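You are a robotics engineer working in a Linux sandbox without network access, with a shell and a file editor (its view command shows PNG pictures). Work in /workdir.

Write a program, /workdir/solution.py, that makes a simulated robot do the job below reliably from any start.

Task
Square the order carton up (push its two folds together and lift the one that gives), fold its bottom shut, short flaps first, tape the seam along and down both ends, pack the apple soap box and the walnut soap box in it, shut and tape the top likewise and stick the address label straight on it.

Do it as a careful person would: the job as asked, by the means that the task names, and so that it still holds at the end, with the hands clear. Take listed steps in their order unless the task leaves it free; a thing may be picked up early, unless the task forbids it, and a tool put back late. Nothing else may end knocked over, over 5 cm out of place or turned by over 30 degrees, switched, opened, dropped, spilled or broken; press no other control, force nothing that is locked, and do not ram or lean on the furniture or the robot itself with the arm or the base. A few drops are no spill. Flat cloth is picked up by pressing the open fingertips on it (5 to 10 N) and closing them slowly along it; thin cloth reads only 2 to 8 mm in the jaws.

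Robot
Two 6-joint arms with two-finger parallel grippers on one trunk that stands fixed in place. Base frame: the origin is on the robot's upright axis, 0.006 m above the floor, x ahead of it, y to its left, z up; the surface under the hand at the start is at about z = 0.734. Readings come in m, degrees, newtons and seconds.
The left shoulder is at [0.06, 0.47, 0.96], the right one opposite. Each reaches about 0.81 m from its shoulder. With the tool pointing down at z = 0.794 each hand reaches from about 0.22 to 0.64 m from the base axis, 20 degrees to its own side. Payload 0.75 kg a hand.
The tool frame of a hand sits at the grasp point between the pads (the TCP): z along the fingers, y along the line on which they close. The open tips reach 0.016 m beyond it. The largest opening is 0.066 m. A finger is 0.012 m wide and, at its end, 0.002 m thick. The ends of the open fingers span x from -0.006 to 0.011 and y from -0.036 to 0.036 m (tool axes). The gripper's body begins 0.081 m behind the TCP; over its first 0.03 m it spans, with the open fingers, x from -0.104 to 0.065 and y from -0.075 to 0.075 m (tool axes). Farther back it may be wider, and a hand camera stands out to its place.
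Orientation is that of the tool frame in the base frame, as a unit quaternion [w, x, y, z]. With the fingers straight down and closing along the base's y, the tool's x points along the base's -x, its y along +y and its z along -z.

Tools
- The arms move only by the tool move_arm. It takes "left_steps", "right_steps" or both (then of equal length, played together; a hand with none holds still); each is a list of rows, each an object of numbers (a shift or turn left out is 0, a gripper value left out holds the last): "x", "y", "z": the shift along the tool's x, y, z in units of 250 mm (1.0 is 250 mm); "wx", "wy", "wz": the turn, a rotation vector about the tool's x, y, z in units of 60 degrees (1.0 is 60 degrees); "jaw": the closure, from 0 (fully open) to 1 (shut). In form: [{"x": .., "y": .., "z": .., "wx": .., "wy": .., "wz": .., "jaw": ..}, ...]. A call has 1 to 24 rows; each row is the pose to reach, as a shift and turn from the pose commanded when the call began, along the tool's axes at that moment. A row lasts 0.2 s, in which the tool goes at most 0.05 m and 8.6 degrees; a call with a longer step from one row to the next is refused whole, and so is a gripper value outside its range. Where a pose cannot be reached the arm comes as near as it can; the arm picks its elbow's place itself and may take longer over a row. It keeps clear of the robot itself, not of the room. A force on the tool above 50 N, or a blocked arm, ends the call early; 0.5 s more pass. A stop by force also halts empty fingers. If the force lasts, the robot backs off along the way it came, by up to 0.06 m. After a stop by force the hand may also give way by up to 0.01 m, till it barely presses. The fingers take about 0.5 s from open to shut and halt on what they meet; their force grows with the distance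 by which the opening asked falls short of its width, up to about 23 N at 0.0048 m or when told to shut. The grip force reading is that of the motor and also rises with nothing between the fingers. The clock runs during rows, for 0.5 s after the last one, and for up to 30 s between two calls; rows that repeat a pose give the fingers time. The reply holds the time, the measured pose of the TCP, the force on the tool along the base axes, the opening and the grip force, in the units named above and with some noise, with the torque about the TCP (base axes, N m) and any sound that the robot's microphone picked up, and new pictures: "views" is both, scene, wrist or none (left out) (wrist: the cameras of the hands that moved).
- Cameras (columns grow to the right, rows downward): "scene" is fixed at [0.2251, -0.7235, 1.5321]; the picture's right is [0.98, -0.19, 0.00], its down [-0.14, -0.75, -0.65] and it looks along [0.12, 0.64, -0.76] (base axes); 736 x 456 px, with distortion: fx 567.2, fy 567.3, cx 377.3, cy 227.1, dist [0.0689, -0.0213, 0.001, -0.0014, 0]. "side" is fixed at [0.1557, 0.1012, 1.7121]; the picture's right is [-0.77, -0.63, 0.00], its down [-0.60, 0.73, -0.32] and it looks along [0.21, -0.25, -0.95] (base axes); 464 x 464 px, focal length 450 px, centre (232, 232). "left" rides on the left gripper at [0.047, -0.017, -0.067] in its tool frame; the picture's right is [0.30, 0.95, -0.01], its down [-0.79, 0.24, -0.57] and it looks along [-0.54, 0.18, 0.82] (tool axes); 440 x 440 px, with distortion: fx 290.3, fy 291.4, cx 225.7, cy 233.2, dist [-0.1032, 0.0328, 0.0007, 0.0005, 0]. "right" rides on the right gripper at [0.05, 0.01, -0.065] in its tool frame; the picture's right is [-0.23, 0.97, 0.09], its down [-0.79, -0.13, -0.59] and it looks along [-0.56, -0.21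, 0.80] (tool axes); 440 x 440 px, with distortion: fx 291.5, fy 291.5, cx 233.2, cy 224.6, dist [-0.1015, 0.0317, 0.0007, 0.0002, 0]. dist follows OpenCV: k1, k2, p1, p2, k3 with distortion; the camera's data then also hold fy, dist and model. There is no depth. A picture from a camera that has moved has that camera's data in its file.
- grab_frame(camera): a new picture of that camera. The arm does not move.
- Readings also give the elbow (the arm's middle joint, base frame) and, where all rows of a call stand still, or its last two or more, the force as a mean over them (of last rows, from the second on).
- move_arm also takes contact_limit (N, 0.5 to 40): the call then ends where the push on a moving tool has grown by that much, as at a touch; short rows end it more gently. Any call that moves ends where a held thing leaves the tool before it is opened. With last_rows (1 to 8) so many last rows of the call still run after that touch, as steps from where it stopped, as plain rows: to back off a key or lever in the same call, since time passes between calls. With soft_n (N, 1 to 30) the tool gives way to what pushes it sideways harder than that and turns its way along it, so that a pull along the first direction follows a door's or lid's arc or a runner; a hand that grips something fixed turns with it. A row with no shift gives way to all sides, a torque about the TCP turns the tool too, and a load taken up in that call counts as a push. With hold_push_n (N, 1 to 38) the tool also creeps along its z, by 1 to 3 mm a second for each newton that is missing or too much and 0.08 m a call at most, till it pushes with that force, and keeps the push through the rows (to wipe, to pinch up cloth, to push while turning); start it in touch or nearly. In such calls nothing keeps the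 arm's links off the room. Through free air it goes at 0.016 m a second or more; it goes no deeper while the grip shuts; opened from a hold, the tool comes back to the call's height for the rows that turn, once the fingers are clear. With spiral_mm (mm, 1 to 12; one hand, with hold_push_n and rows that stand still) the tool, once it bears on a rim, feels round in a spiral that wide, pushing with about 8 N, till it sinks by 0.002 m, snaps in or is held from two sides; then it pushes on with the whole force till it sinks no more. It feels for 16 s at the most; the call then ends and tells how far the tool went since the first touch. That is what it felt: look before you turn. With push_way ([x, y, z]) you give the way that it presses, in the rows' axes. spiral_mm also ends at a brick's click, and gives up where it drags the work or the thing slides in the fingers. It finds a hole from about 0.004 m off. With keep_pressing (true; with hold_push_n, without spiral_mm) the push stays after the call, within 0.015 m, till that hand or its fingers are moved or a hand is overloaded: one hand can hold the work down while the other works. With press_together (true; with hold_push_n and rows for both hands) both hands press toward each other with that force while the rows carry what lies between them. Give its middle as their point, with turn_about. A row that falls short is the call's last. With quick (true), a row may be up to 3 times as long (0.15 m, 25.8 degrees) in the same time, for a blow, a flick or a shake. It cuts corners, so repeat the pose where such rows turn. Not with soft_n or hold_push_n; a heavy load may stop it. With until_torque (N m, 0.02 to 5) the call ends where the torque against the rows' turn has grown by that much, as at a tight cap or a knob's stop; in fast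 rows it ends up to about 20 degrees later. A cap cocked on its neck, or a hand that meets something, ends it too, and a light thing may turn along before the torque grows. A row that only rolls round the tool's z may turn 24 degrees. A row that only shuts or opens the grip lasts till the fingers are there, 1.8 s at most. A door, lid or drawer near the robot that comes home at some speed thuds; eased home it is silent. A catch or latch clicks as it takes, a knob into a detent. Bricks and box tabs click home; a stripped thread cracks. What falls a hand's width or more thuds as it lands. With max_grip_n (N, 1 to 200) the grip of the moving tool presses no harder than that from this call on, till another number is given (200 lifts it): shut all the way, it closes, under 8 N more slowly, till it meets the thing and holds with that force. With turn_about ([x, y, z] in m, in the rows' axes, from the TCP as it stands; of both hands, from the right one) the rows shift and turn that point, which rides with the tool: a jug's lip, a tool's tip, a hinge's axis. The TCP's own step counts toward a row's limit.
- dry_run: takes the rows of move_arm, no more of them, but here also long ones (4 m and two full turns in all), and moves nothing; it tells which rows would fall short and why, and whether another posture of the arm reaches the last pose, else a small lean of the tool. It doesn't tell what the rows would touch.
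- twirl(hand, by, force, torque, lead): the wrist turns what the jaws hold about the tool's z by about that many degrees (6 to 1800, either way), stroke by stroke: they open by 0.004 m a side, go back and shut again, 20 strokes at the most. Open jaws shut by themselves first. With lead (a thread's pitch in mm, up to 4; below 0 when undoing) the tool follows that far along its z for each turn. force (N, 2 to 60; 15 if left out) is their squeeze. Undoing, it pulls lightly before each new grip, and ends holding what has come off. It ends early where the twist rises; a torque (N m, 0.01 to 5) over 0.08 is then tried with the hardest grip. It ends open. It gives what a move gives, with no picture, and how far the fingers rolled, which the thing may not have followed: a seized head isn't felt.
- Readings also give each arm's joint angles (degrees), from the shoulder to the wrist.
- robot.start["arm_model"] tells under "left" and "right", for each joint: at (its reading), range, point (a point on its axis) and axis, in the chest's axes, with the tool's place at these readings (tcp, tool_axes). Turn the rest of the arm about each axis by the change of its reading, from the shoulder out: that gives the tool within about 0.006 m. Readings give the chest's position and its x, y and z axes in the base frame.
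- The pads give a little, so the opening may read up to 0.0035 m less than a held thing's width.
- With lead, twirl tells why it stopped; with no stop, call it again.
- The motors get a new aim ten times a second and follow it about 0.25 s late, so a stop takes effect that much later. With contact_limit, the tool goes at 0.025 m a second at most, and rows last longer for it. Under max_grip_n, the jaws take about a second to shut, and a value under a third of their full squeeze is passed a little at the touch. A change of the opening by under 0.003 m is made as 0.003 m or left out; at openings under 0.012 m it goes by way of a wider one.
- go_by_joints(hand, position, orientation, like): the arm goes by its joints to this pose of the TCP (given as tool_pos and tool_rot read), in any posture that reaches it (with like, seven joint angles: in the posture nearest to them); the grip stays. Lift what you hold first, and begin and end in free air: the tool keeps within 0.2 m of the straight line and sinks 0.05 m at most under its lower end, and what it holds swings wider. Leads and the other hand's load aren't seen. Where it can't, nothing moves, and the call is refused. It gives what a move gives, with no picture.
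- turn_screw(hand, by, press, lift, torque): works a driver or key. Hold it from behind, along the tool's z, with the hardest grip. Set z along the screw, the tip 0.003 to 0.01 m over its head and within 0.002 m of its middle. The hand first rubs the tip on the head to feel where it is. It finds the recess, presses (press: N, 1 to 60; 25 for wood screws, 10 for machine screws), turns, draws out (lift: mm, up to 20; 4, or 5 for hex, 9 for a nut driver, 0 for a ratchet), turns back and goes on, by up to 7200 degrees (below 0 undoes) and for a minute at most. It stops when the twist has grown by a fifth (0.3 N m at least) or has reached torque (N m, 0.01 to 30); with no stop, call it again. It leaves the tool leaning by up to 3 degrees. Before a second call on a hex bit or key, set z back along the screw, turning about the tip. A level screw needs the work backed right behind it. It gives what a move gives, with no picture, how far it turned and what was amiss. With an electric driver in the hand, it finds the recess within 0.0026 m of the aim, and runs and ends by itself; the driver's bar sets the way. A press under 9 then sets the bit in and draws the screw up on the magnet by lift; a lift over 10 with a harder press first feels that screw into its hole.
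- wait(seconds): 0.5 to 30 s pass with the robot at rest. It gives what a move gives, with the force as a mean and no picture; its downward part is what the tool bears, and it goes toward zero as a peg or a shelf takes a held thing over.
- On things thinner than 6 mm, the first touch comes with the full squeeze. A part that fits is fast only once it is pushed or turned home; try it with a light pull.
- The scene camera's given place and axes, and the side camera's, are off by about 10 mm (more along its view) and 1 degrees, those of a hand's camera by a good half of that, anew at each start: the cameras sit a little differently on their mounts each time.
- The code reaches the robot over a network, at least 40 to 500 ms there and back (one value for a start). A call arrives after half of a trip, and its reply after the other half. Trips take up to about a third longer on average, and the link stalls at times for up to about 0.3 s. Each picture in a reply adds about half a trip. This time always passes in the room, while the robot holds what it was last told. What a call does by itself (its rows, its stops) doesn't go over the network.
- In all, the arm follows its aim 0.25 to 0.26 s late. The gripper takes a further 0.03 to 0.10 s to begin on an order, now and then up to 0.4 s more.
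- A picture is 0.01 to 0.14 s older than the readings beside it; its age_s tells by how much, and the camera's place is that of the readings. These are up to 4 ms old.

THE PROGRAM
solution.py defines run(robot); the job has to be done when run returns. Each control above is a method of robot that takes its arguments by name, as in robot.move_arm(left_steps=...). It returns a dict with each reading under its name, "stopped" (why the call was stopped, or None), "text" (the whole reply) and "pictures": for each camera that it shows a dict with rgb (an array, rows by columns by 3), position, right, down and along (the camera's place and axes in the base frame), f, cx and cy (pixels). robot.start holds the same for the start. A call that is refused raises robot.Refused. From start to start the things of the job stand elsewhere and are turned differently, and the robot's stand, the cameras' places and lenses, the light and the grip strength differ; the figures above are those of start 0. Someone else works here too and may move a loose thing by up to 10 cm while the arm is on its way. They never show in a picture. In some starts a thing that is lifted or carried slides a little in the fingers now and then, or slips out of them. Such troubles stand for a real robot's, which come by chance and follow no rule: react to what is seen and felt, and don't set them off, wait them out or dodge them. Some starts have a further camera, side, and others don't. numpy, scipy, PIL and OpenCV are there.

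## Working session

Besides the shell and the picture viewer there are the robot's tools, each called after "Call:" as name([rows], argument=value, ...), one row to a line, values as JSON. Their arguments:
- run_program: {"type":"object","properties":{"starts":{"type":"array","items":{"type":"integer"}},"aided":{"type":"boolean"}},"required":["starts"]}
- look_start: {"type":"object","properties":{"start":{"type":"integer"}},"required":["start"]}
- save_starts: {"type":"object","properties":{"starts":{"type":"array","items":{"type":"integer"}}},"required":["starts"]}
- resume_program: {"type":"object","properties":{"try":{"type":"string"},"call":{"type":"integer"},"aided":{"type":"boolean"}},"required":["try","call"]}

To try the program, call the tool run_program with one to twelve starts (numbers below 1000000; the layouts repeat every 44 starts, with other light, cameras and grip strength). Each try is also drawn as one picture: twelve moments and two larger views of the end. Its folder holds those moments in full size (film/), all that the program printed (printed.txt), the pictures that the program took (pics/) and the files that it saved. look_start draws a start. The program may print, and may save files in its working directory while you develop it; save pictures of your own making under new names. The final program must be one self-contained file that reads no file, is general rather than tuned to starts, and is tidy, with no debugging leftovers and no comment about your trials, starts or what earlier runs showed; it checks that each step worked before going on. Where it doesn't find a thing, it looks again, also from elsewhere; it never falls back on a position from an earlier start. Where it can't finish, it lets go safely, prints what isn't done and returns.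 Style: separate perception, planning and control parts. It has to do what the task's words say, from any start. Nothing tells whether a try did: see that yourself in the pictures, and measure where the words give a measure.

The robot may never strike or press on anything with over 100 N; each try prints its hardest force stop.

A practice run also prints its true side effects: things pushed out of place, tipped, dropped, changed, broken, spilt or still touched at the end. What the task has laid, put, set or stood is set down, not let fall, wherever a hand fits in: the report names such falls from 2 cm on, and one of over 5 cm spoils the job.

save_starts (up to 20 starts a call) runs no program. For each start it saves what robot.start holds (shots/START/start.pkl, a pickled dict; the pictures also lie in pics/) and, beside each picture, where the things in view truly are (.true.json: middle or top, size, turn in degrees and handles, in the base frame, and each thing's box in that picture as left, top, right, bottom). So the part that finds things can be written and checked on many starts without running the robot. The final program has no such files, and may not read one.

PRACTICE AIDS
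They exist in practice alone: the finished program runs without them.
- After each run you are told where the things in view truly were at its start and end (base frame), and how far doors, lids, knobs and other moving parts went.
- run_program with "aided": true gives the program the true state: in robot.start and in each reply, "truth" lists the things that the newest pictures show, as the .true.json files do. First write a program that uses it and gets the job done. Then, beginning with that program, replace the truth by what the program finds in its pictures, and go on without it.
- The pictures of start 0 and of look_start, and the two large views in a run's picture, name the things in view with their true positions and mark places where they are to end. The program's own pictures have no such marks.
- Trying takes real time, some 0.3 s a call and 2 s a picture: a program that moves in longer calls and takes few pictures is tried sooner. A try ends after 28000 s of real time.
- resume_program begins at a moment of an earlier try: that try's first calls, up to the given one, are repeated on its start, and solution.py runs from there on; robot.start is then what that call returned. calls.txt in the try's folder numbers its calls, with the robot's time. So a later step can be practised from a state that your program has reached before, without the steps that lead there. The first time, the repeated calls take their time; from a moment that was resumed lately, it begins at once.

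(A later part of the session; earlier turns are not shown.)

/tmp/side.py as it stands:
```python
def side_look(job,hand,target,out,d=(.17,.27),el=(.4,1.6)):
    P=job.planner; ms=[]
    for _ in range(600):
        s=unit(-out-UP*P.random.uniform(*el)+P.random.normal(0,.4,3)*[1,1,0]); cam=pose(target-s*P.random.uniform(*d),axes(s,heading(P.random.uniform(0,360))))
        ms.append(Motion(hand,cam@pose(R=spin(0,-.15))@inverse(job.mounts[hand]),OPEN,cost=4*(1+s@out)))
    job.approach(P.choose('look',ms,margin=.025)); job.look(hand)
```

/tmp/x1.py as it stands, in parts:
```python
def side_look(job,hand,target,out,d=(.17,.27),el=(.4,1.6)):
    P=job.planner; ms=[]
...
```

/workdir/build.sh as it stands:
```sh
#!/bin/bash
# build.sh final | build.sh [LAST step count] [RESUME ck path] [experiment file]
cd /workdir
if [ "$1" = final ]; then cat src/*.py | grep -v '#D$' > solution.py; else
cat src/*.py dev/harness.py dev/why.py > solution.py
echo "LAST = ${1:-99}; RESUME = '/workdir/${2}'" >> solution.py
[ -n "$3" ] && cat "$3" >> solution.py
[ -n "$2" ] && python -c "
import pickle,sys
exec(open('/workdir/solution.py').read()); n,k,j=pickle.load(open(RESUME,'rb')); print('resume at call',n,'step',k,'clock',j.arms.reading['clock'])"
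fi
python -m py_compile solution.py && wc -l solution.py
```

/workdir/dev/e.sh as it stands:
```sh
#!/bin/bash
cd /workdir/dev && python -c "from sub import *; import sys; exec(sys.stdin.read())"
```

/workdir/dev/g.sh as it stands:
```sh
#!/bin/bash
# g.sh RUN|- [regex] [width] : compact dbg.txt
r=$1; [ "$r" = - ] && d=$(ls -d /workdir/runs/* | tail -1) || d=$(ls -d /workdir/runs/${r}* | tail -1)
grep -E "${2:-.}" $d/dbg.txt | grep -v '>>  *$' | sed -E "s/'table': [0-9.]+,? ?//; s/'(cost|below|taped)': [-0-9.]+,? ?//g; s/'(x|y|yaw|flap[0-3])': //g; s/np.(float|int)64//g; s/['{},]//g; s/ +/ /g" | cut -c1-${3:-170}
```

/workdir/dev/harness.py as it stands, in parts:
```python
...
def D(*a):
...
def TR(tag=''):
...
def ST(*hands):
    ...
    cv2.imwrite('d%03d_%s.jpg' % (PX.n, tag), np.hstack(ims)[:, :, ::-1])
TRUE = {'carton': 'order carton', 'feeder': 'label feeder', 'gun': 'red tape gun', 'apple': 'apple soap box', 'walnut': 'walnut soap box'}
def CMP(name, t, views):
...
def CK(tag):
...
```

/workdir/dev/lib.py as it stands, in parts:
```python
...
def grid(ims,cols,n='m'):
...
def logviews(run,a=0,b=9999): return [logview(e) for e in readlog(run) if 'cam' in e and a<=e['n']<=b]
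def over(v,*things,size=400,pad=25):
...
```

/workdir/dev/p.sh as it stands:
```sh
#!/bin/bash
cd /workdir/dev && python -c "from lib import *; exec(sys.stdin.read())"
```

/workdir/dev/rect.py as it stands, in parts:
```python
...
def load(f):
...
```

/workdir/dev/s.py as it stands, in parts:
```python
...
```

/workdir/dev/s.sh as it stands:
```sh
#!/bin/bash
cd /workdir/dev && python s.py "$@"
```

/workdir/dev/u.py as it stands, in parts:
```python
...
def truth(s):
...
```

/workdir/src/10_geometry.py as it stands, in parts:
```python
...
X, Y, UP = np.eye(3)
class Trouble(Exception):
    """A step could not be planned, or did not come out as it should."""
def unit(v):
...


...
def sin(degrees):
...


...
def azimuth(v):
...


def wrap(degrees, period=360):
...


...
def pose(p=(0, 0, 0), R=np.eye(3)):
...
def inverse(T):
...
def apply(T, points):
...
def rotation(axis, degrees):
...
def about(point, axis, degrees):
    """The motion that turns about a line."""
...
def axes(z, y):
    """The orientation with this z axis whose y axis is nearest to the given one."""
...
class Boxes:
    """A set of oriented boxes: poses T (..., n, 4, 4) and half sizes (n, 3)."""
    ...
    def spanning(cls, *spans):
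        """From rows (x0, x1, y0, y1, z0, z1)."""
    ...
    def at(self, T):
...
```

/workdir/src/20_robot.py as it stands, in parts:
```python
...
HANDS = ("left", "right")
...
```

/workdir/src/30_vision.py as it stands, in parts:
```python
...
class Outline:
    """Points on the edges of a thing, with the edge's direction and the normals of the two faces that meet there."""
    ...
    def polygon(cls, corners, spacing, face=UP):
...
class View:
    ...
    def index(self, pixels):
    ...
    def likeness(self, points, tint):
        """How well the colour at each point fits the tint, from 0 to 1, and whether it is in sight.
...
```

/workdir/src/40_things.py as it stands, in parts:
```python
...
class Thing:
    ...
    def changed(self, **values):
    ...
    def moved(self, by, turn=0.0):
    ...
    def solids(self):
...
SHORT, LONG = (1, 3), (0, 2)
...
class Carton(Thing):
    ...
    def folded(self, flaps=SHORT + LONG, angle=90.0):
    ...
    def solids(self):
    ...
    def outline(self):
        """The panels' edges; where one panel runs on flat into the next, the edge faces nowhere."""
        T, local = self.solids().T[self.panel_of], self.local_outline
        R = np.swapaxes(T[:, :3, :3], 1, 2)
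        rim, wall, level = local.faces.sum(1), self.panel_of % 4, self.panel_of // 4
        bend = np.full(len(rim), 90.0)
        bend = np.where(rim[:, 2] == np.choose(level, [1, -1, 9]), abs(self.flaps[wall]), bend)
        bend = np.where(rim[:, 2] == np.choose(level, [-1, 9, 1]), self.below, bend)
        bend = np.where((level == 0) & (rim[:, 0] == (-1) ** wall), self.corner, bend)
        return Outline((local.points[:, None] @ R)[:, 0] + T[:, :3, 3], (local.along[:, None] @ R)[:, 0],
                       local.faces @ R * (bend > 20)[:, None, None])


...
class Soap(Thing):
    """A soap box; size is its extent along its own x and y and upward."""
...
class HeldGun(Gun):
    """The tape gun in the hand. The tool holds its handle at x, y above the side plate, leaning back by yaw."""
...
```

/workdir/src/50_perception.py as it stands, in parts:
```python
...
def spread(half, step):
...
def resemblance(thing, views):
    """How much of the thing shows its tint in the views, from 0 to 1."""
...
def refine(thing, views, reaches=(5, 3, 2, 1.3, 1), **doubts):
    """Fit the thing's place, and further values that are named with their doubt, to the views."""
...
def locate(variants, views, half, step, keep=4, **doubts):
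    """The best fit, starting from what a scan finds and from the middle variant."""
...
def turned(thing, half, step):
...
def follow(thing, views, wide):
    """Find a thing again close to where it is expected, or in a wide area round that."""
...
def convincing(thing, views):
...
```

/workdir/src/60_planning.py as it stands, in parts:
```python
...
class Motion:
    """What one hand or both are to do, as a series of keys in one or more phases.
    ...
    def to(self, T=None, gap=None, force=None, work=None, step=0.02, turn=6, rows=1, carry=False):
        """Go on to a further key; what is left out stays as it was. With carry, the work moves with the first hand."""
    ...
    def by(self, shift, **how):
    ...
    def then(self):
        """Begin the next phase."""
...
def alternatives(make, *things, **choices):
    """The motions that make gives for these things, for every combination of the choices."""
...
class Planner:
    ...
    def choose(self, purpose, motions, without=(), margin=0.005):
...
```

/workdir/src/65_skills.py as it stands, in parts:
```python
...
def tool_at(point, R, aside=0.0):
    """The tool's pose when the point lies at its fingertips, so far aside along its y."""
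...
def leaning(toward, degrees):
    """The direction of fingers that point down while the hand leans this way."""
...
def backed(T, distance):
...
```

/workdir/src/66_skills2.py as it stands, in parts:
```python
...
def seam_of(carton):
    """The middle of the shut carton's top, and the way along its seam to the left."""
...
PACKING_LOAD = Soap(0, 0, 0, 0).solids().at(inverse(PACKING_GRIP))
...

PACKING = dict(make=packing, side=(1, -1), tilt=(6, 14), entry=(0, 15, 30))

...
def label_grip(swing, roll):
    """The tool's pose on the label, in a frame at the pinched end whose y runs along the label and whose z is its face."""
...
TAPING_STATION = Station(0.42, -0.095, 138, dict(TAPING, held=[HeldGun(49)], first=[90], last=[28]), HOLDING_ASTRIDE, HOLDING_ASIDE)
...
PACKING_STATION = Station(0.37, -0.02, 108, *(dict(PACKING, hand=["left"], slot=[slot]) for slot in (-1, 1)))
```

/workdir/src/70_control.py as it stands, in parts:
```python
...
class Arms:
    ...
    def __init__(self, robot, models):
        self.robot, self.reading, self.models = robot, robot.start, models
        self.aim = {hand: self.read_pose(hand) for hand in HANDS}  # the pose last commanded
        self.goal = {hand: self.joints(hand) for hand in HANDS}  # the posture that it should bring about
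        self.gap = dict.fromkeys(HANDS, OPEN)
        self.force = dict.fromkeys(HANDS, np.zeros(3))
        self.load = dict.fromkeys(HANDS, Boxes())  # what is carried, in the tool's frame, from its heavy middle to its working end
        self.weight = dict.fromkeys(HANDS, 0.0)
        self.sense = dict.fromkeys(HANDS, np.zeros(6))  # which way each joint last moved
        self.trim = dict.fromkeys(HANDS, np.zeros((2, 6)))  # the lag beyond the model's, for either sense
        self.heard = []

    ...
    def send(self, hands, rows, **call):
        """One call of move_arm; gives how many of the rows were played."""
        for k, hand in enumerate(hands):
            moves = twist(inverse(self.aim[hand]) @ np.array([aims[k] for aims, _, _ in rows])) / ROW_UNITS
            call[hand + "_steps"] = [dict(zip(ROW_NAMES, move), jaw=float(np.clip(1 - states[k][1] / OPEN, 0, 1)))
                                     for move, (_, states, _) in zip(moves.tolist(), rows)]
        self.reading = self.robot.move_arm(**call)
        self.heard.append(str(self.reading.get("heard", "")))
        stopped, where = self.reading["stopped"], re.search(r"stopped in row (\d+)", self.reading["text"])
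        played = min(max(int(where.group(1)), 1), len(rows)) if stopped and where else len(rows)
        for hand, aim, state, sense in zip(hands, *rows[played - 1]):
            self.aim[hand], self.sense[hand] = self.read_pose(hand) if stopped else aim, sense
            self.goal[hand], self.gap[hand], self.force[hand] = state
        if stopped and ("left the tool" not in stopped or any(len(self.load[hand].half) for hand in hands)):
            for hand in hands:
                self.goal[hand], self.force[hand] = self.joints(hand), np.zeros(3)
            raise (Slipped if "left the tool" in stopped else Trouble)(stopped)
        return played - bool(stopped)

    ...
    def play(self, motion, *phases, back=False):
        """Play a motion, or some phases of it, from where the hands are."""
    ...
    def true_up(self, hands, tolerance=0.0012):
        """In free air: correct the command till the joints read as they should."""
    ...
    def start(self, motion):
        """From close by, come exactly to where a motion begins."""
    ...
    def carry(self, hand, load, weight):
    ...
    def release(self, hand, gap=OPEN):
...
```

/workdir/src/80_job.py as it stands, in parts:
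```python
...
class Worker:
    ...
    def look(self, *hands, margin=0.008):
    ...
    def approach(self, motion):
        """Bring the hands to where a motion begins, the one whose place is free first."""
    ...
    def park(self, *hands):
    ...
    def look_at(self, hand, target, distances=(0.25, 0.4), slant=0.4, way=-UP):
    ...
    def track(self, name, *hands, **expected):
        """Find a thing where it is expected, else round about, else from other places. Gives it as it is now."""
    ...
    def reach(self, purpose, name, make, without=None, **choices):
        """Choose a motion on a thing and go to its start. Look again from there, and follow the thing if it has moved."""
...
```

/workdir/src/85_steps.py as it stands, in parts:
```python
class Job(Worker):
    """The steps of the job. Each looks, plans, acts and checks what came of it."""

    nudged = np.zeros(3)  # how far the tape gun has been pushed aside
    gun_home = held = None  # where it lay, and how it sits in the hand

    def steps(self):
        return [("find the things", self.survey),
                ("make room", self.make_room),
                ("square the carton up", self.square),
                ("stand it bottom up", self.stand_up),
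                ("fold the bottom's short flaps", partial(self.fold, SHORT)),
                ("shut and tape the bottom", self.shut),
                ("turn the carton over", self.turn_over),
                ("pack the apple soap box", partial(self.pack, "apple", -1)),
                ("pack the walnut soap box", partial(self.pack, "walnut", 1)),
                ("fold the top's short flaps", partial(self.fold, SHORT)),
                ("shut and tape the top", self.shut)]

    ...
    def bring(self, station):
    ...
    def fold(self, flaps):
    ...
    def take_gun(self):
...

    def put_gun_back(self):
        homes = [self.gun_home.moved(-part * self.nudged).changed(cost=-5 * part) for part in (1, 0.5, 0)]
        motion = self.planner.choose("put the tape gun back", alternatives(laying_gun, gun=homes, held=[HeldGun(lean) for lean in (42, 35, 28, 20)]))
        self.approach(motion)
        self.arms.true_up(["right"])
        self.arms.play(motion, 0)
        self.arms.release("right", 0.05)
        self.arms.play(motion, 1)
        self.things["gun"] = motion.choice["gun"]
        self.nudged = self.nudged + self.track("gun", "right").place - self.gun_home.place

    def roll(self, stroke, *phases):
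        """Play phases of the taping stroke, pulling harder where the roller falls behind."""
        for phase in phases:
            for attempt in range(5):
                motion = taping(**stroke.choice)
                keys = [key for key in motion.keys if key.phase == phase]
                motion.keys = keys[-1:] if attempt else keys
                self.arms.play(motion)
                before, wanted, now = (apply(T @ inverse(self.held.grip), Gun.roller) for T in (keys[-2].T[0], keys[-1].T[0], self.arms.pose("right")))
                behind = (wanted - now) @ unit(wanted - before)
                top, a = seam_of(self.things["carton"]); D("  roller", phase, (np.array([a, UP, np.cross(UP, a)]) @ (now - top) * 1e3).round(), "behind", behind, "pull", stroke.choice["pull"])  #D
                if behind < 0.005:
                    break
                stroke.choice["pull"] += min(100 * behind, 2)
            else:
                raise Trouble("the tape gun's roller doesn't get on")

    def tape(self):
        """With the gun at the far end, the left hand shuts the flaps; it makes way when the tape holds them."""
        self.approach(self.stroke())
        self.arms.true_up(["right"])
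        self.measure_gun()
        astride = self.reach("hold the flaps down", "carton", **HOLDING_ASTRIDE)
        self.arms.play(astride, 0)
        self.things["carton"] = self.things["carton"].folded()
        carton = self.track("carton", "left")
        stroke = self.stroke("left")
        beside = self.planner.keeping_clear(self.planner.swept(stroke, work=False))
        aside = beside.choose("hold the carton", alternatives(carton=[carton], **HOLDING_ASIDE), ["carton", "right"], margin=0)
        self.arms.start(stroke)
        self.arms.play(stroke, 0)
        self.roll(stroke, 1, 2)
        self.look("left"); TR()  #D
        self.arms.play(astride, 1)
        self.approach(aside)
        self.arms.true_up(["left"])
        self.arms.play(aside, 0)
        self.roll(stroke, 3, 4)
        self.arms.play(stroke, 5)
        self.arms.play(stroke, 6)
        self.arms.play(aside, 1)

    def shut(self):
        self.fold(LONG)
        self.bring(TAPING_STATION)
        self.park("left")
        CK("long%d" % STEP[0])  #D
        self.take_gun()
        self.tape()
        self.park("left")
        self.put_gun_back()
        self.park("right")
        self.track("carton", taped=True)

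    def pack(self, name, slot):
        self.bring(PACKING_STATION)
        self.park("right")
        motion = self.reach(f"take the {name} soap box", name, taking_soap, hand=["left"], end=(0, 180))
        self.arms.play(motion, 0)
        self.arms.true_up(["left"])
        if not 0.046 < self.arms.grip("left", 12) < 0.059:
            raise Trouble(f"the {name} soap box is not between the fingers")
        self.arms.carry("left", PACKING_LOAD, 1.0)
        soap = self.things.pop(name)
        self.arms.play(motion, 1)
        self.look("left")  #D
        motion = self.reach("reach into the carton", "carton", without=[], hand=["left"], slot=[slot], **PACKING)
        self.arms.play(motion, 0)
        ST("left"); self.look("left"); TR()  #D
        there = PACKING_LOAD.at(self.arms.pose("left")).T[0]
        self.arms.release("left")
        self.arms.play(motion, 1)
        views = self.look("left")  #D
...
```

```bash
cd /workdir && dev/e.sh <<'EOF'
sub(40,'''class Leaflet(Thing):''','''class Label(Thing):
    """The address label. table is the height of its middle, and it slopes down along its y."""

    tint = (-0.14, 0.1), (-0.15, 0.12), (4.9, 9)
    length, slope = 0.114, 0.0
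    local_solids = Boxes.spanning((-0.038, 0.038, -0.057, 0.057, -0.001, -0.0002))
    local_outline = Outline.polygon([(-0.038, -0.057, 0), (0.038, -0.057, 0), (0.038, 0.057, 0), (-0.038, 0.057, 0)], 0.004)

    @property
    def T(self):
        return super().T @ pose(R=rotation(X, -self.slope))


class Leaflet(Thing):''')
sub(66,'''    return motion.to(pinch, step=0.006).then().by(0.1 * UP, gap=0, step=0.006)
''','''    motion.to(pinch, step=0.006).then().by(0.03 * UP + 0.006 * feeder.T[:3, 1], gap=0, step=0.005)
    return motion.by(0.035 * UP + 0.018 * feeder.T[:3, 1], step=0.005).by(0.05 * UP, step=0.008)


def laying_label(carton, hand, grip, way, bend):
    """The label's free end comes down first, and the rest is lowered after it. Phases: down; fingers off."""
    top, ahead = seam_of(carton)

    def key(height):
        span = np.sqrt(Label.length ** 2 - min(1.1 * height, Label.length * sin(bend + SAG)) ** 2)
        return pose(top - way * ahead * (span - Label.length / 2) + height * UP, axes(UP, way * ahead) @ rotation(X, -bend)) @ grip

    motion = Motion(hand, key(0.125), 0, carton.solids(), cost=0.02 * abs(bend - 40))
    for height in (0.085, 0.07, 0.055, 0.04, 0.028):
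        motion.to(key(height), step=0.005)
    motion.then().by(0.004 * UP, gap=0.016, rows=4)
    return motion.to(backed(motion.keys[-1].T[0], 0.04), step=0.005).by(0.04 * UP)


def pressing(carton, hand, spots, lean, toward, roll):
    """The fingertips dab the top to either side of the seam, at spots (along it, apart). Phases: all but lifting off; off."""
    top, ahead = seam_of(carton)
    R = axes(leaning(toward * ahead, lean), roll * np.cross(ahead, UP))
    motion = Motion(hand, tool_at(top + spots[0][0] * ahead + 0.05 * UP, R), spots[0][1], carton.solids(), cost=0.02 * lean)
    for k, (along, gap) in enumerate(spots):
        motion.to(tool_at(top + along * ahead + 0.012 * UP, R), gap, step=0.012).by(-0.01 * UP, rows=2).to(force=-7 * UP, rows=3).to(rows=2)
        if k == len(spots) - 1:
            motion.then()
        motion.by(0.008 * UP, force=0, rows=3)
    return motion.by(0.04 * UP)
''')
sub(66,'''PINCH = 0.014  # how much of the label's length is between the fingers
''','''PINCH = 0.014  # how much of the label's length is between the fingers
SAG = 12  # by how many degrees it hangs down from them
''')
EOF
cat /tmp/side.py > /tmp/x1.py; cat >> /tmp/x1.py <<'EOF'
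def LB():
    t=PX.truth.get('address label'); D('  label',t['centre'],t.get('yaw'),t.get('tilt'),t.get('foot_top_z'),'address label' in PX.fresh)
def experiment(job):
    A=job.arms; P=job.planner; c=job.things['carton']; top,a=seam_of(c); grip=label_grip(-50,-1)
    job.park('right')
    A.carry('left',Label.local_solids.at(inverse(grip)@pose(R=rotation(X,-SAG))@pose(.057*Y)),0)
    m=job.reach('lay','carton',laying_label,hand=['left'],grip=[grip],way=(1,-1),bend=(30,40,50)); bend=m.choice['bend']
    T=A.load['left'].at(A.pose('left')).T[0]; job.things['label']=Label(*T[:2,3],azimuth(T[:3,0]),T[2,3]).changed(slope=bend+SAG)
    views=[job.look_at('right',T[:3,3],(.2,.28),.15,unit(-T[:3,2]-UP))]+job.look(); l=job.things.pop('label'); D(vars(l))
    l=refine(l,views,(12,8,5,3,2,1.3,1),table=.005,slope=6); CMP('label',l,views); LB()
    grip=inverse(l.T@pose(-.057*Y)@pose(R=rotation(X,l.slope-bend)))@A.pose('left'); c=job.track('carton','right')
    m=laying_label(c,**dict(m.choice,grip=grip)); A.start(m); CK('over')
    for k in [k for k in m.keys if k.phase==0][1:]:
        mm=copy.copy(m); mm.keys=[k]; A.play(mm); job.look('right'); LB(); ST('left')
    job.look('left'); CK('down')
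    p=P.choose('press',alternatives(pressing,c,hand=['right'],spots=[[(-.045,.04),(-.025,.04)]],lean=(0,15,30),toward=(1,-1),roll=(1,-1)),['carton']); D(p.choice)
    job.approach(p); A.play(p,0); job.look(*HANDS); LB(); ST('right'); CK('held')
    for k in [k for k in m.keys if k.phase==1]:
        mm=copy.copy(m); mm.keys=[k]; A.play(mm); job.look('left'); LB()
    A.play(p,1); job.look('left'); LB(); CK('off')
EOF
./build.sh 11 runs/065_start3/ck_up.pkl /tmp/x1.py
```

```text
resume at call 773 step 11 clock 1008.1
2373 solution.py
```

Call:
resume_program(try="065_start3", call=773, aided=true)

```text
start 3: the program ran to its end; ended at 1061 s after 68 calls; force stops 0; side effects: none; picture: runs/066_start3/film.png
truly, at the start (base frame, m): order carton middle [0.403, -0.085, 0.739], turned -82.0 degrees; apple soap box middle [0.366, 0.352, 0.752], turned -157.0 degrees; order carton inside top [0.359, -0.091, 0.816], turned -82.0 degrees; walnut soap box middle [0.364, 0.217, 0.752], turned 119.0 degrees; address label middle [0.533, 0.14, 0.813], turned -75.0 degrees; order carton left bottom flap middle [0.314, -0.062, 0.746], turned to 0.0 degrees (shut 90.0, open 0.0); order carton left wall middle [0.398, -0.05, 0.746], turned to 2.0 degrees (shut 90.0, open 0.0); order carton front bottom flap middle [0.316, -0.098, 0.739], turned to 0.0 degrees (shut 90.0, open 0.0); order carton left top flap middle [0.482, -0.038, 0.746], turned to 0.0 degrees (shut 90.0, open 0.0); order carton front top flap middle [0.491, -0.072, 0.739], turned to 0.0 degrees (shut 90.0, open 0.0); order carton back bottom flap middle [0.337, -0.246, 0.748], turned to 0.0 degrees (shut 90.0, open 0.0); order carton back wall middle [0.425, -0.233, 0.748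], turned to 178.0 degrees (shut 90.0, open 0.0); label feeder middle [0.558, 0.146, 0.775], turned -75.0 degrees; order carton right bottom flap middle [0.346, -0.28, 0.742], turned to -0.0 degrees (shut 90.0, open 0.0); order carton right wall middle [0.43, -0.268, 0.742], turned to 2.0 degrees (shut 90.0, open 0.0); order carton back top flap middle [0.513, -0.22, 0.748], turned to 0.0 degrees (shut 90.0, open 0.0)
truly, at the end (base frame, m): order carton middle [0.468, -0.035, 0.79], turned -41.0 degrees; address label middle [0.412, -0.091, 0.843], turned -130.0 degrees; order carton back top flap middle [0.396, -0.125, 0.84], turned to 90.4 degrees (shut 90.0, open 0.0); order carton front top flap middle [0.442, -0.063, 0.84], turned to 90.3 degrees (shut 90.0, open 0.0); order carton right top flap middle [0.473, -0.144, 0.835], turned to 92.5 degrees (shut 90.0, open 0.0); order carton left top flap middle [0.365, -0.044, 0.835], turned to 92.7 degrees (shut 90.0, open 0.0); order carton back wall middle [0.371, -0.154, 0.79], turned to 92.5 degrees (shut 90.0, open 0.0); order carton right wall middle [0.503, -0.168, 0.79], turned to 87.5 degrees (shut 90.0, open 0.0); order carton left wall middle [0.335, -0.02, 0.79], turned to 87.5 degrees (shut 90.0, open 0.0); order carton front bottom flap middle [0.442, -0.063, 0.739], turned to 90.0 degrees (shut 90.0, open 0.0); order carton left bottom flap middle [0.365, -0.044, 0.743], turned to 89.7 degrees (shut 90.0, open 0.0); label feeder middle [0.558, 0.146, 0.775], turned -75.0 degrees; carton leaflet middle [0.831, -0.133, 0.87], turned -80.0 degrees; red tape gun middle [0.524, -0.51, 0.766], turned 10.0 degrees
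truly, parts that move: order carton left bottom flap turns from 90 (shut) to 0 (open) degrees: 0 at the start, 0 to 89.7 on the way, 89.7 at the end; order carton left wall turns from 90 (shut) to 0 (open) degrees: 2 at the start, 2 to 87.5 on the way, 87.5 at the end; order carton front bottom flap turns from 90 (shut) to 0 (open) degrees: 0 at the start, 0 to 90 on the way, 90 at the end; order carton left top flap turns from 90 (shut) to 0 (open) degrees: 0 at the start, 0 to 92.7 on the way, 92.7 at the end; order carton front top flap turns from 90 (shut) to 0 (open) degrees: 0 at the start, 0 to 90.4 on the way, 90.3 at the end; order carton back bottom flap turns from 90 (shut) to 0 (open) degrees: 0 at the start, 0 to 0 on the way, 0 at the end; order carton back wall turns from 90 (shut) to 0 (open) degrees: 178 at the start, 92.5 to 178 on the way, 92.5 at the end; order carton right bottom flap turns from 90 (shut) to 0 (open) degrees: -0 at the start, -0 to -0 on the way, -0 at the end
clock 1060 calls 841 cpu 4
```

```bash
cd /workdir && dev/g.sh - . 200; dev/s.sh - left,right 738 9999 5 330
```

```text
775 1013s lay hand: left way: -1 bend: 40 0.811
778 1018s see carton 0.418 -0.092 137.2 corner: 93.8 90.0 87.0 90.7 89.8 agr [(0.46 324) (0.53 149)] res 0.73 err [-2. 3. 1.] -1.8
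786 1026s (0.43310197735982486) (-0.10710374371249964) (-132.54529858172455) table: (0.9243807761903758) slope: 52
786 1026s see label 0.434 -0.109 -136.0 slope: 50.4 agr [(0.58 68) (0.59 6) (0.67 70)] res 1.00
786 1026s label [0.433 -0.109 0.922] -139.0 52 [0.877 0.968] True
789 1026s see carton 0.42 -0.092 137.0 corner: 92.7 90.0 87.0 90.7 89.8 agr [(0.54 60) (0.57 148) (0.32 165)] res 0.69 err [2. 1. 1.] -2.0
789 1026s see carton 0.417 -0.091 137.8 corner: 94.3 90.0 87.0 90.7 89.8 agr [(0.45 58) (0.57 146) (0.32 157)] res 0.68 err [-3. 4. 1.] -1.2
793 1030s see carton 0.418 -0.093 137.8 corner: 93.7 90.0 87.0 90.7 89.8 agr [(0.48 185) (0.6 124) (0.6 149)] res 0.76 err [-2. 2. 1.] -1.2
796 1034s CK over
800 1036s label [0.435 -0.111 0.885] -132.0 49 [0.842 0.927] True
800 1036s l [ 0.428 -0.059 0.928] err [-1. -0. 0.] 1deg F [0.9 0.1 2.1] gap 0.0
804 1038s label [0.429 -0.106 0.877] -130.0 39 [0.842 0.912] True
804 1038s l [ 0.418 -0.049 0.913] err [-0. -0. 1.] 1deg F [8.3 -6.6 -3.4] gap 0.0
808 1040s label [0.423 -0.1 0.87] -129.0 28 [0.842 0.897] True
808 1040s l [ 0.409 -0.041 0.898] err [-0. -0. 0.] 1deg F [7.2 -5.5 -3.8] gap 0.0
812 1042s label [0.419 -0.097 0.863] -129.0 20 [0.842 0.884] True
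812 1042s l [ 0.403 -0.036 0.884] err [-0. -1. 2.] 0deg F [0.7 -1.1 2.4] gap 0.0
816 1043s label [0.416 -0.094 0.856] -129.0 4 [0.842 0.87] True
816 1043s l [ 0.399 -0.033 0.87 ] err [-1. -1. 0.] 0deg F [0.3 -0.4 2.1] gap 0.0
819 1043s CK down
819 1043s hand: right spots: [(-0.045 0.04) (-0.025 0.04)] lean: 15 toward: -1 roll: 1
825 1052s label [0.415 -0.094 0.855] -130.0 2 [0.842 0.868] True
825 1052s r [ 0.438 -0.11 0.861] err [-2. 2. 2.] 1deg F [-7.3 -5.9 14.9] gap 0.04
825 1052s CK held
829 1054s label [0.414 -0.094 0.855] -130.0 2 [0.842 0.867] True
833 1056s label [0.412 -0.091 0.843] -130.0 2 [0.842 0.844] True
837 1058s label [0.412 -0.091 0.843] -130.0 2 [0.842 0.844] True
841 1060s label [0.412 -0.091 0.843] -130.0 1 [0.842 0.843] True
841 1060s CK off
15
```

View /workdir/pics/m.png

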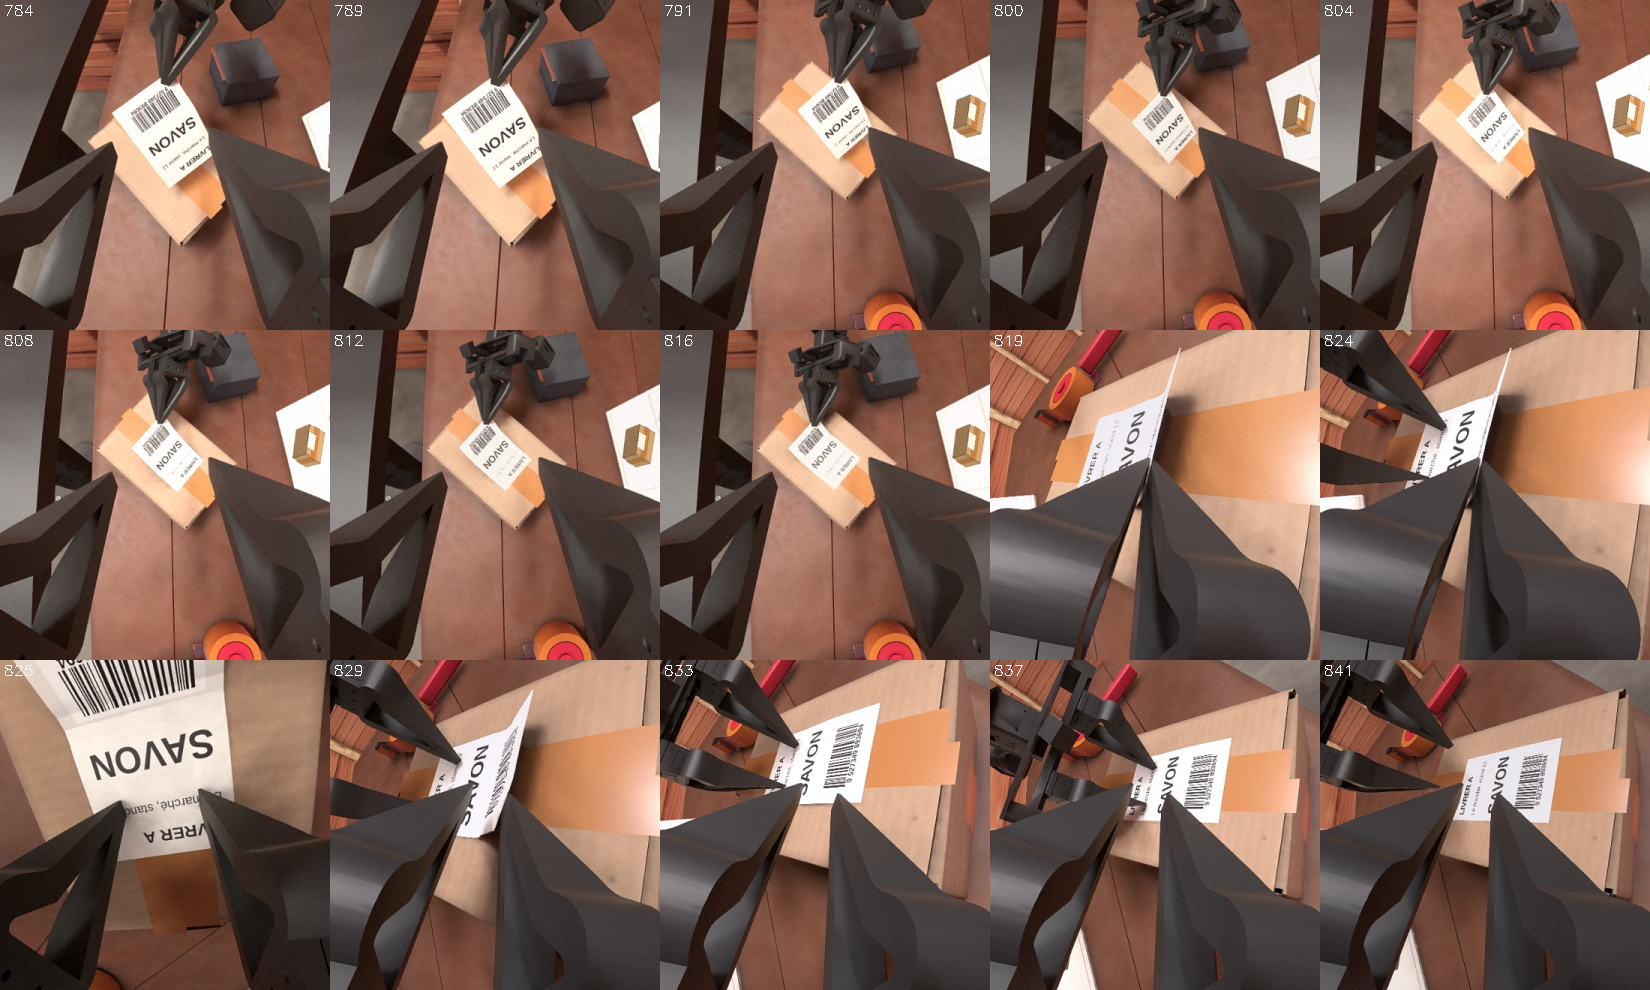

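```bash
cd /workdir; sed -n '/^SLIDING_CH/,$p' src/65_skills.py; dev/p.sh <<'EOF'
V=logviews('066_start3'); ims=[]
for v in V:
    if v.n in (776,777,791,841): ims.append(over(v,v.things['carton'],size=440))
grid(ims,4)
EOF
```

```text
SLIDING_CHOICES = dict(along=(0, 0.04, -0.04, 0.1, -0.1), lean=(12, 28, 44), roll=(1, -1))
SQUARING_PUSH = np.array([(10, 16, 2), (20, 8, 2), (30, 5, 1), (60, 3, -0.5), (90, 3, -1.5)]).T  # at a corner angle: in and up (N)


def squaring(carton, along, lean, swing, roll, until, raised=0.0):
    """The left fingertips stop the one fold while the outer pad of the right hand pushes the other toward it and lifts it.

    A first, short stroke pushes on the cut edge of the upper wall, where the flat carton gives. The second takes the
    fold from lower down and brings it upright; then the right hand's inner fingertip takes over on top, the left
    hand gives way, and the walls are pressed over, so that they spring back to about square.
    Phases: down beside the folds; push and lift a little; on to the end; off.
    """
    u, v = carton.T[:3, :2].T
    out, short, foot = rotation(UP, swing) @ -u, until <= 60, carton.place + along * v

    def fold(corner):
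        return foot + (LENGTH / 2 + WIDTH * cos(corner)) * u + (CARD + WIDTH * sin(corner)) * UP

    def stop(corner, away=0 * UP):
        return tool_at(foot - (LENGTH / 2 + 0.003) * u + 0.001 * UP + away, axes(leaning(out, max(lean, corner - 52)), roll * out))

    def pushing(corner, clear=0.0, above=0.0, hard=1.0):
        offset = (0.0011 + raised) * UP if short else (CARD * sin(corner) - 0.012 * min(cos(corner), 0.36)) * u - (0.012 + CARD * cos(corner)) * UP
        pad = tool_at(fold(corner) + offset + clear * u + above * UP, axes(leaning(u, 20), -u), -OPEN / 2)
        push, lift = (np.interp(corner, SQUARING_PUSH[0], row) for row in SQUARING_PUSH[1:])
        forces = np.array([push * u - UP * np.interp(corner, (30, 60), (4, 1)), lift * UP - push * u]) * hard * (not clear)
        return dict(T=[stop(corner, above * UP - clear / 2 * u), pad], force=forces, work=carton.changed(corner=corner).solids())

    def pressing(corner, left, tilt=2, force=7):
        tip = tool_at(fold(corner) + 0.005 * UP - 0.059 * u, axes(leaning(u, tilt), -u), OPEN / 2)
        forces = [0 * UP, -force * (UP + u * np.interp(corner, (90, 135), (0.4, -0.4)))]
        return dict(T=[left, tip], force=forces, work=carton.changed(corner=corner).solids())

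    motion = Motion(HANDS, gap=(0, OPEN), **pushing(carton.corner, 0.012, 0.05), cost=10 * abs(along) + 0.02 * abs(lean - 30) + 0.015 * swing)
    motion.to(**pushing(carton.corner, 0.012), step=0.01).to(force=[-3 * UP, 0 * UP], rows=2).then()
    motion.to(**pushing(carton.corner), rows=10 if short else 5).to(rows=2)
    for corner in (5, 10, 20, 30, 40):
        motion.to(**pushing(max(corner, carton.corner)), step=0.005)
    motion.then()
    for corner in np.linspace(max(50, carton.corner), until, 2 if short else 5):
        motion.to(**pushing(corner), step=0.008)
    if short:
        return motion.then().to(**pushing(40, hard=0), step=0.008).to(**pushing(22, hard=0), step=0.008).to(**pushing(22, 0.012, 0.06))
    away = stop(0, 0.15 * UP - 0.05 * u)
    motion.to(**pressing(until, stop(until), 14), rows=4).to(**pressing(until, stop(until)), rows=3)
    motion.to(**pressing(until, stop(until, 0.004 * UP - 0.018 * u)), rows=3).to(**pressing(until, away), step=0.03)
    for corner in (100, 110, 120, 130, 137):
        motion.to(**pressing(corner, away), step=0.009)
    motion.then()
    for corner, force in ((120, 5), (105, 4), (92, 3), (80, 1)):
        motion.to(**pressing(corner, away, force=force), step=0.012)
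    return motion.by([0 * UP, 0.06 * UP], force=0)


SQUARING_CHOICES = dict(along=(0, -0.03, 0.03), lean=(30, 24, 45), swing=(0, 25), roll=(1, -1), until=[88])


def squaring_plan(planner, carton):
    """Where to square the carton up, if the loose things are out of the way, and the motions that this takes."""
    loose = ("carton", "gun", *Soap.tints)
    needs = Boxes.spanning((-0.2, -0.11, -0.08, 0.03, 0, 0.1), (0.26, 0.35, -0.04, 0.04, 0, 0.15), (-0.13, 0.26, -0.13, 0.13, 0, 0.15))
    goals = [carton.moved(by, np.clip(-85 - carton.yaw, -20, 20)) for by in product(spread(0.15, 0.025), repeat=2) if np.hypot(*by) > 0.02]
    T, furniture = np.array([goal.T for goal in goals]), planner.furniture(loose)
    costs = sum(weight * (0.02 - needs[k:k + 1].at(T).clearance(furniture, 0.02)) for k, weight in enumerate((15, 40, 60)))
    costs += 25 * np.maximum(np.linalg.norm((T @ [-LENGTH / 2, 0, 0, 1])[:, :2] - Arm("left").shoulder[:2], axis=1) - 0.6, 0)
    costs += [3 * apart(goal, carton) + 200 * max(0.07 - planner.on_table(goal.walls()[:, :3, 3]), 0) for goal in goals]
    plans = []
    for goal in [carton] + [goals[k] for k in np.argsort(costs)[:10]]:
        motions = [] if goal is carton else [planner.best(alternatives(sliding, carton, goal=[goal], **SLIDING_CHOICES), loose)]
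        if all(motions):
            motions.append(planner.best(alternatives(squaring, goal.moved(0.012 * Y), **SQUARING_CHOICES), loose))
        if all(motions):
            plans.append((motions[-1].cost + 0.8 * len(motions), goal, motions))
            if len(plans) == 3 or motions[-1].cost < 3.2:
                break
    if not plans:
        raise Trouble("no room to square the carton up")
    return min(plans, key=lambda plan: plan[0])[1:]


def room_from(thing, zones):
    return min(thing.solids().clearance(zone, 0.07).min() for zone in zones)


def free_places(planner, name, zones, spots, count=6):
    """The nearest of the spots where a soap box is clear of the zones and the other things."""
    soap, furniture, places = planner.things[name], planner.furniture([name]), []
    for (x, y), turn in product(spots, (0, 45, -45, 90, -90)):
        goal = soap.changed(x=x, y=y, yaw=soap.yaw + turn)
        room = room_from(goal, (furniture, *zones))
        if room > 0.03 and planner.on_table(goal.solids().corners()) > 0.012:
            places.append(goal.changed(cost=2 * np.linalg.norm(goal.place - soap.place) + abs(turn) / 300 + 15 * (0.07 - room)))
    return sorted(places, key=lambda place: place.cost)[:count]
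```

View /workdir/pics/m.png

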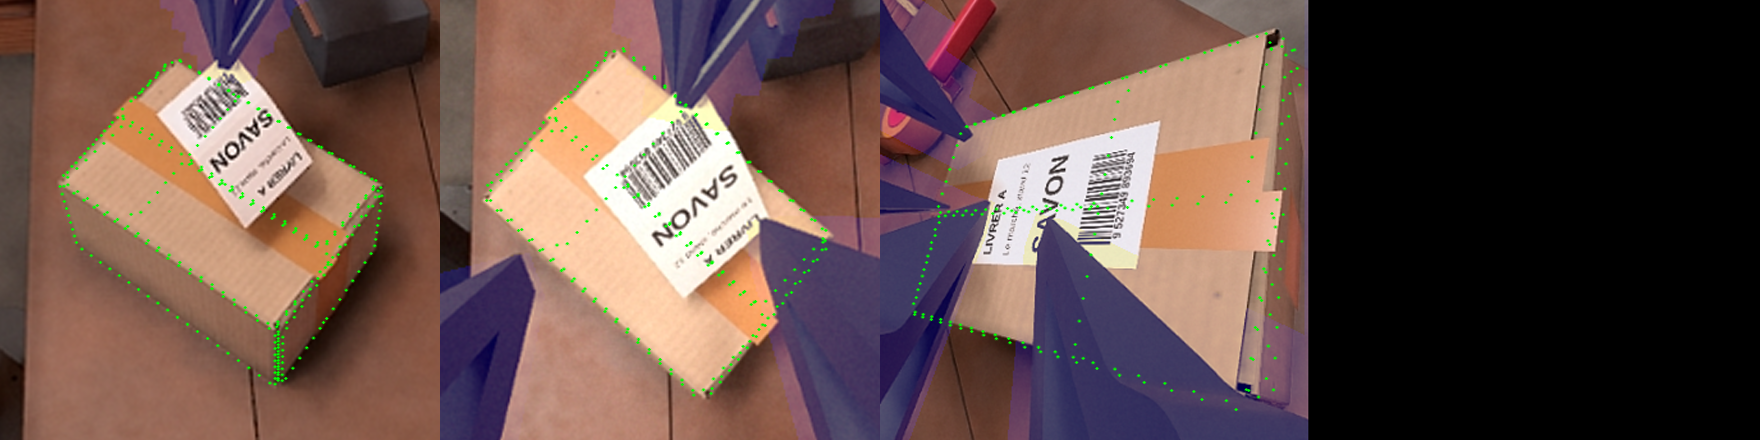

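```bash
cd /workdir && dev/e.sh <<'EOF'
sub(40,'''        bend = np.full(len(rim), 90.0)
''','''        bend = np.where((level == 1) & (rim[:, 2] == 1) & self.taped, 0, 90.0)
''')
sub(66,'''def pressing(carton, hand,''','''def pressing(carton, hand,''')
sub(66,'''    return motion.by(0.04 * UP)


def flipped''','''    return motion.by(0.04 * UP)


TAKING_LABEL = dict(make=taking_label, hand=["left"], bend=(20, 27, 35, 50), swing=(-75, -50, -25, 0, 25), roll=(1, -1))
LAYING_LABEL = dict(make=laying_label, hand=["left"], way=(1, -1), bend=(30, 40, 50))
PRESSING = dict(make=pressing, lean=(0, 15, 30), toward=(1, -1), roll=(1, -1))


def flipped''')
sub(85,'''                ("shut and tape the bottom", self.shut),''','''                ("shut and tape the bottom", self.shut),
                ("put the tape gun back", self.put_gun_back),''')
sub(85,'''                ("shut and tape the top", self.shut)]''','''                ("shut and tape the top", self.shut),
                ("put the tape gun back", self.put_gun_back),
                ("take the label", self.take_label),
                ("lay the label on the carton", self.lay_label),
                ("press the label on", self.press_label)]''')
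cut(85,'    def put_gun_back(self):','    def roll(','''    def put_gun_back(self):
        if "gun" in self.things:
            return
        self.park("left")
        homes = [self.gun_home.moved(-part * self.nudged).changed(cost=-5 * part) for part in (1, 0.5, 0)]
        motion = self.planner.choose("put the tape gun back", alternatives(laying_gun, gun=homes, held=[HeldGun(lean) for lean in (42, 35, 28, 20)]))
        self.approach(motion)
        self.arms.true_up(["right"])
        self.arms.play(motion, 0)
        self.arms.release("right", 0.05)
        self.things["gun"] = motion.choice["gun"]
        self.arms.play(motion, 1)
        self.nudged = self.nudged + self.track("gun", "right").place - self.gun_home.place
        self.park("right")

''')
sub(85,'''        for phase in phases:
            for attempt in range(5):''','''        for phase in phases:
            self.arms.heard = ""
            for attempt in range(5):''')
sub(85,'''                raise Trouble("the tape gun's roller doesn't get on")
''','''                raise Trouble("the tape gun's roller doesn't get on")
            if "snap" in self.arms.heard or "rip" not in self.arms.heard:
                raise Trouble("the tape doesn't run off in one piece")
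''')
sub(70,'self.heard = []','self.heard = ""')
sub(70,'self.heard.append(str(self.reading.get("heard", "")))','self.heard += str(self.reading.get("heard"))')
sub(85,'''        self.arms.play(stroke, 5)
''','''        self.things["carton"] = carton.folded().changed(taped=True)
        self.arms.play(stroke, 5)
''')
cut(85,'    def shut(self):','    def pack(','''    def shut(self):
        if self.things["carton"].taped:
            return
        self.fold(LONG)
        self.bring(TAPING_STATION)
        self.park("left")
        CK("long%d" % STEP[0])  #D
        self.take_gun()
        self.tape()

''')
import re
s=open('/workdir/src/85_steps.py').read()
s=s[:s.index('    def pack(')]+'''    def packed(self, name):
        """Look into the carton from above: does this soap box lie in it?"""
        carton = self.things["carton"]
        view = self.look_at("left", carton.place, (0.3, 0.36), 0.04)
        floor = apply(carton.T, list(product(spread(0.1, 0.01), spread(0.07, 0.01), [0.038])))
        D("  packed", name, view.likeness(floor, Soap.tints[name])[0].sum())  #D
        return view.likeness(floor, Soap.tints[name])[0].sum() > 4

    def pack(self, name, slot):
        self.bring(PACKING_STATION)
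        self.park("right")
        motion = self.reach(f"take the {name} soap box", name, **TAKING_SOAP)
        self.arms.play(motion, 0)
        self.arms.true_up(["left"])
        if not 0.046 < self.arms.grip("left", 12) < 0.059:
            raise Trouble(f"the {name} soap box is not between the fingers")
        self.arms.carry("left", PACKING_LOAD, 1.0)
        self.things.pop(name)
        self.arms.play(motion, 1)
        self.look("left")  #D
        motion = self.reach("reach into the carton", "carton", without=[], hand=["left"], slot=[slot], **PACKING)
        self.arms.play(motion, 0)
        ST("left"); self.look("left"); TR()  #D
        self.arms.release("left")
        self.arms.play(motion, 1)
        self.packed(name)

    def take_label(self):
        self.park("right")
        self.track("carton")
        motion = self.reach("take the label", "feeder", **TAKING_LABEL)
        self.arms.play(motion, 0)
        self.arms.true_up(["left"])
        self.arms.grip("left")
        self.arms.play(motion, 1)
        self.pinch = label_grip(motion.choice["swing"], motion.choice["roll"])
        self.arms.carry("left", Label.local_solids.at(inverse(self.pinch) @ about(0 * X, X, -SAG) @ pose(Label.length / 2 * Y)), 0)

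    def measure_label(self, bend):
        """The right hand looks how the label sits in the left one, which holds it at this slope."""
        tool = self.arms.pose("left")
        T = self.arms.load["left"].at(tool).T[0]
        views = [self.look_at("right", T[:3, 3], (0.2, 0.3), 0.15, unit(-T[:3, 2] - UP))] + self.look()
        label = Label(*T[:2, 3], azimuth(T[:3, 0]), T[2, 3]).changed(slope=bend + SAG)
        label = locate(turned(label, 20, 4), views, (0.02, 0.02), 0.005, table=0.005, slope=6)
        CMP("label", label, views)  #D
        if resemblance(label, views) < 0.4:
            raise Trouble("the label is not in the hand")
        self.pinch = inverse(label.T @ pose(-Label.length / 2 * Y, rotation(X, label.slope - bend))) @ tool

    def lay_label(self):
        """The right hand holds the label's far end down while the left fingers come off its glue."""
        choice = self.reach("lay the label on the carton", "carton", grip=[self.pinch], **LAYING_LABEL).choice
        self.measure_label(choice["bend"])
        carton = self.track("carton", "right")
        motion = laying_label(carton, **dict(choice, grip=self.pinch))
        self.arms.start(motion)
        self.arms.play(motion, 0)
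        spots = [(0.045 * choice["way"], 0.04), (0.025 * choice["way"], 0.04)]
        press = self.planner.choose("hold the label down", alternatives(carton=[carton], hand=["right"], spots=[spots], **PRESSING), ["carton"])
        self.approach(press)
        self.arms.play(press, 0)
        self.arms.carry("left", Boxes(), 0)
        self.arms.play(motion, 1)
        self.arms.play(press, 1)

    def press_label(self):
        self.park("left")
        spots = [(way * along, gap) for way, gap in ((1, 0.018), (-1, 0.052)) for along in spread(0.048, 0.016)]
        self.arms.play(self.reach("press the label on", "carton", hand=["right"], spots=[spots], **PRESSING))
        top, ahead = seam_of(self.things["carton"])
        self.look_at("right", top, (0.24, 0.3), 0.1)
        carton = self.track("carton", "right")
        label = follow(Label(*top[:2], carton.yaw + 90, top[2]), self.views, wide=False)
        CMP("label", label, self.views)  #D
        self.park("right")
        if not convincing(label, self.views) or abs(wrap(label.yaw - carton.yaw, 90)) > 6:
            raise Trouble("the label doesn't lie straight on the carton")
'''
s=s.replace('''    gun_home = held = None  # where it lay, and how it sits in the hand
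''','''    gun_home = held = None  # where it lay, and how it sits in the hand
    pinch = None  # how the fingers sit on the label
''')
open('/workdir/src/85_steps.py','w').write(s)
sub(66,'PACKING = dict(make=packing','TAKING_SOAP = dict(make=taking_soap, hand=["left"], end=(0, 180))\nPACKING = dict(make=packing')
EOF
sed -i "s/'walnut': 'walnut soap box'}/'walnut': 'walnut soap box', 'label': 'address label'}/" dev/harness.py
cat /tmp/side.py > /tmp/x1.py; cat >> /tmp/x1.py <<'EOF'
def experiment(job):
    for k,(w,step) in list(enumerate(job.steps()))[11:]:
        STEP[0]=k; D('=====',k,w); step(); STEP[0]=k+1; CK(str(k+1))
    c=job.things['carton']; top,a=seam_of(c)
    side_look(job,'left',top+.11*a-.02*UP,a); job.park('left'); side_look(job,'right',top-.11*a-.02*UP,-a); job.park('right')
EOF
./build.sh 10 runs/062_start3/ck_long10.pkl /tmp/x1.py
```

```text
resume at call 662 step 10 clock 858.2
2433 solution.py
```

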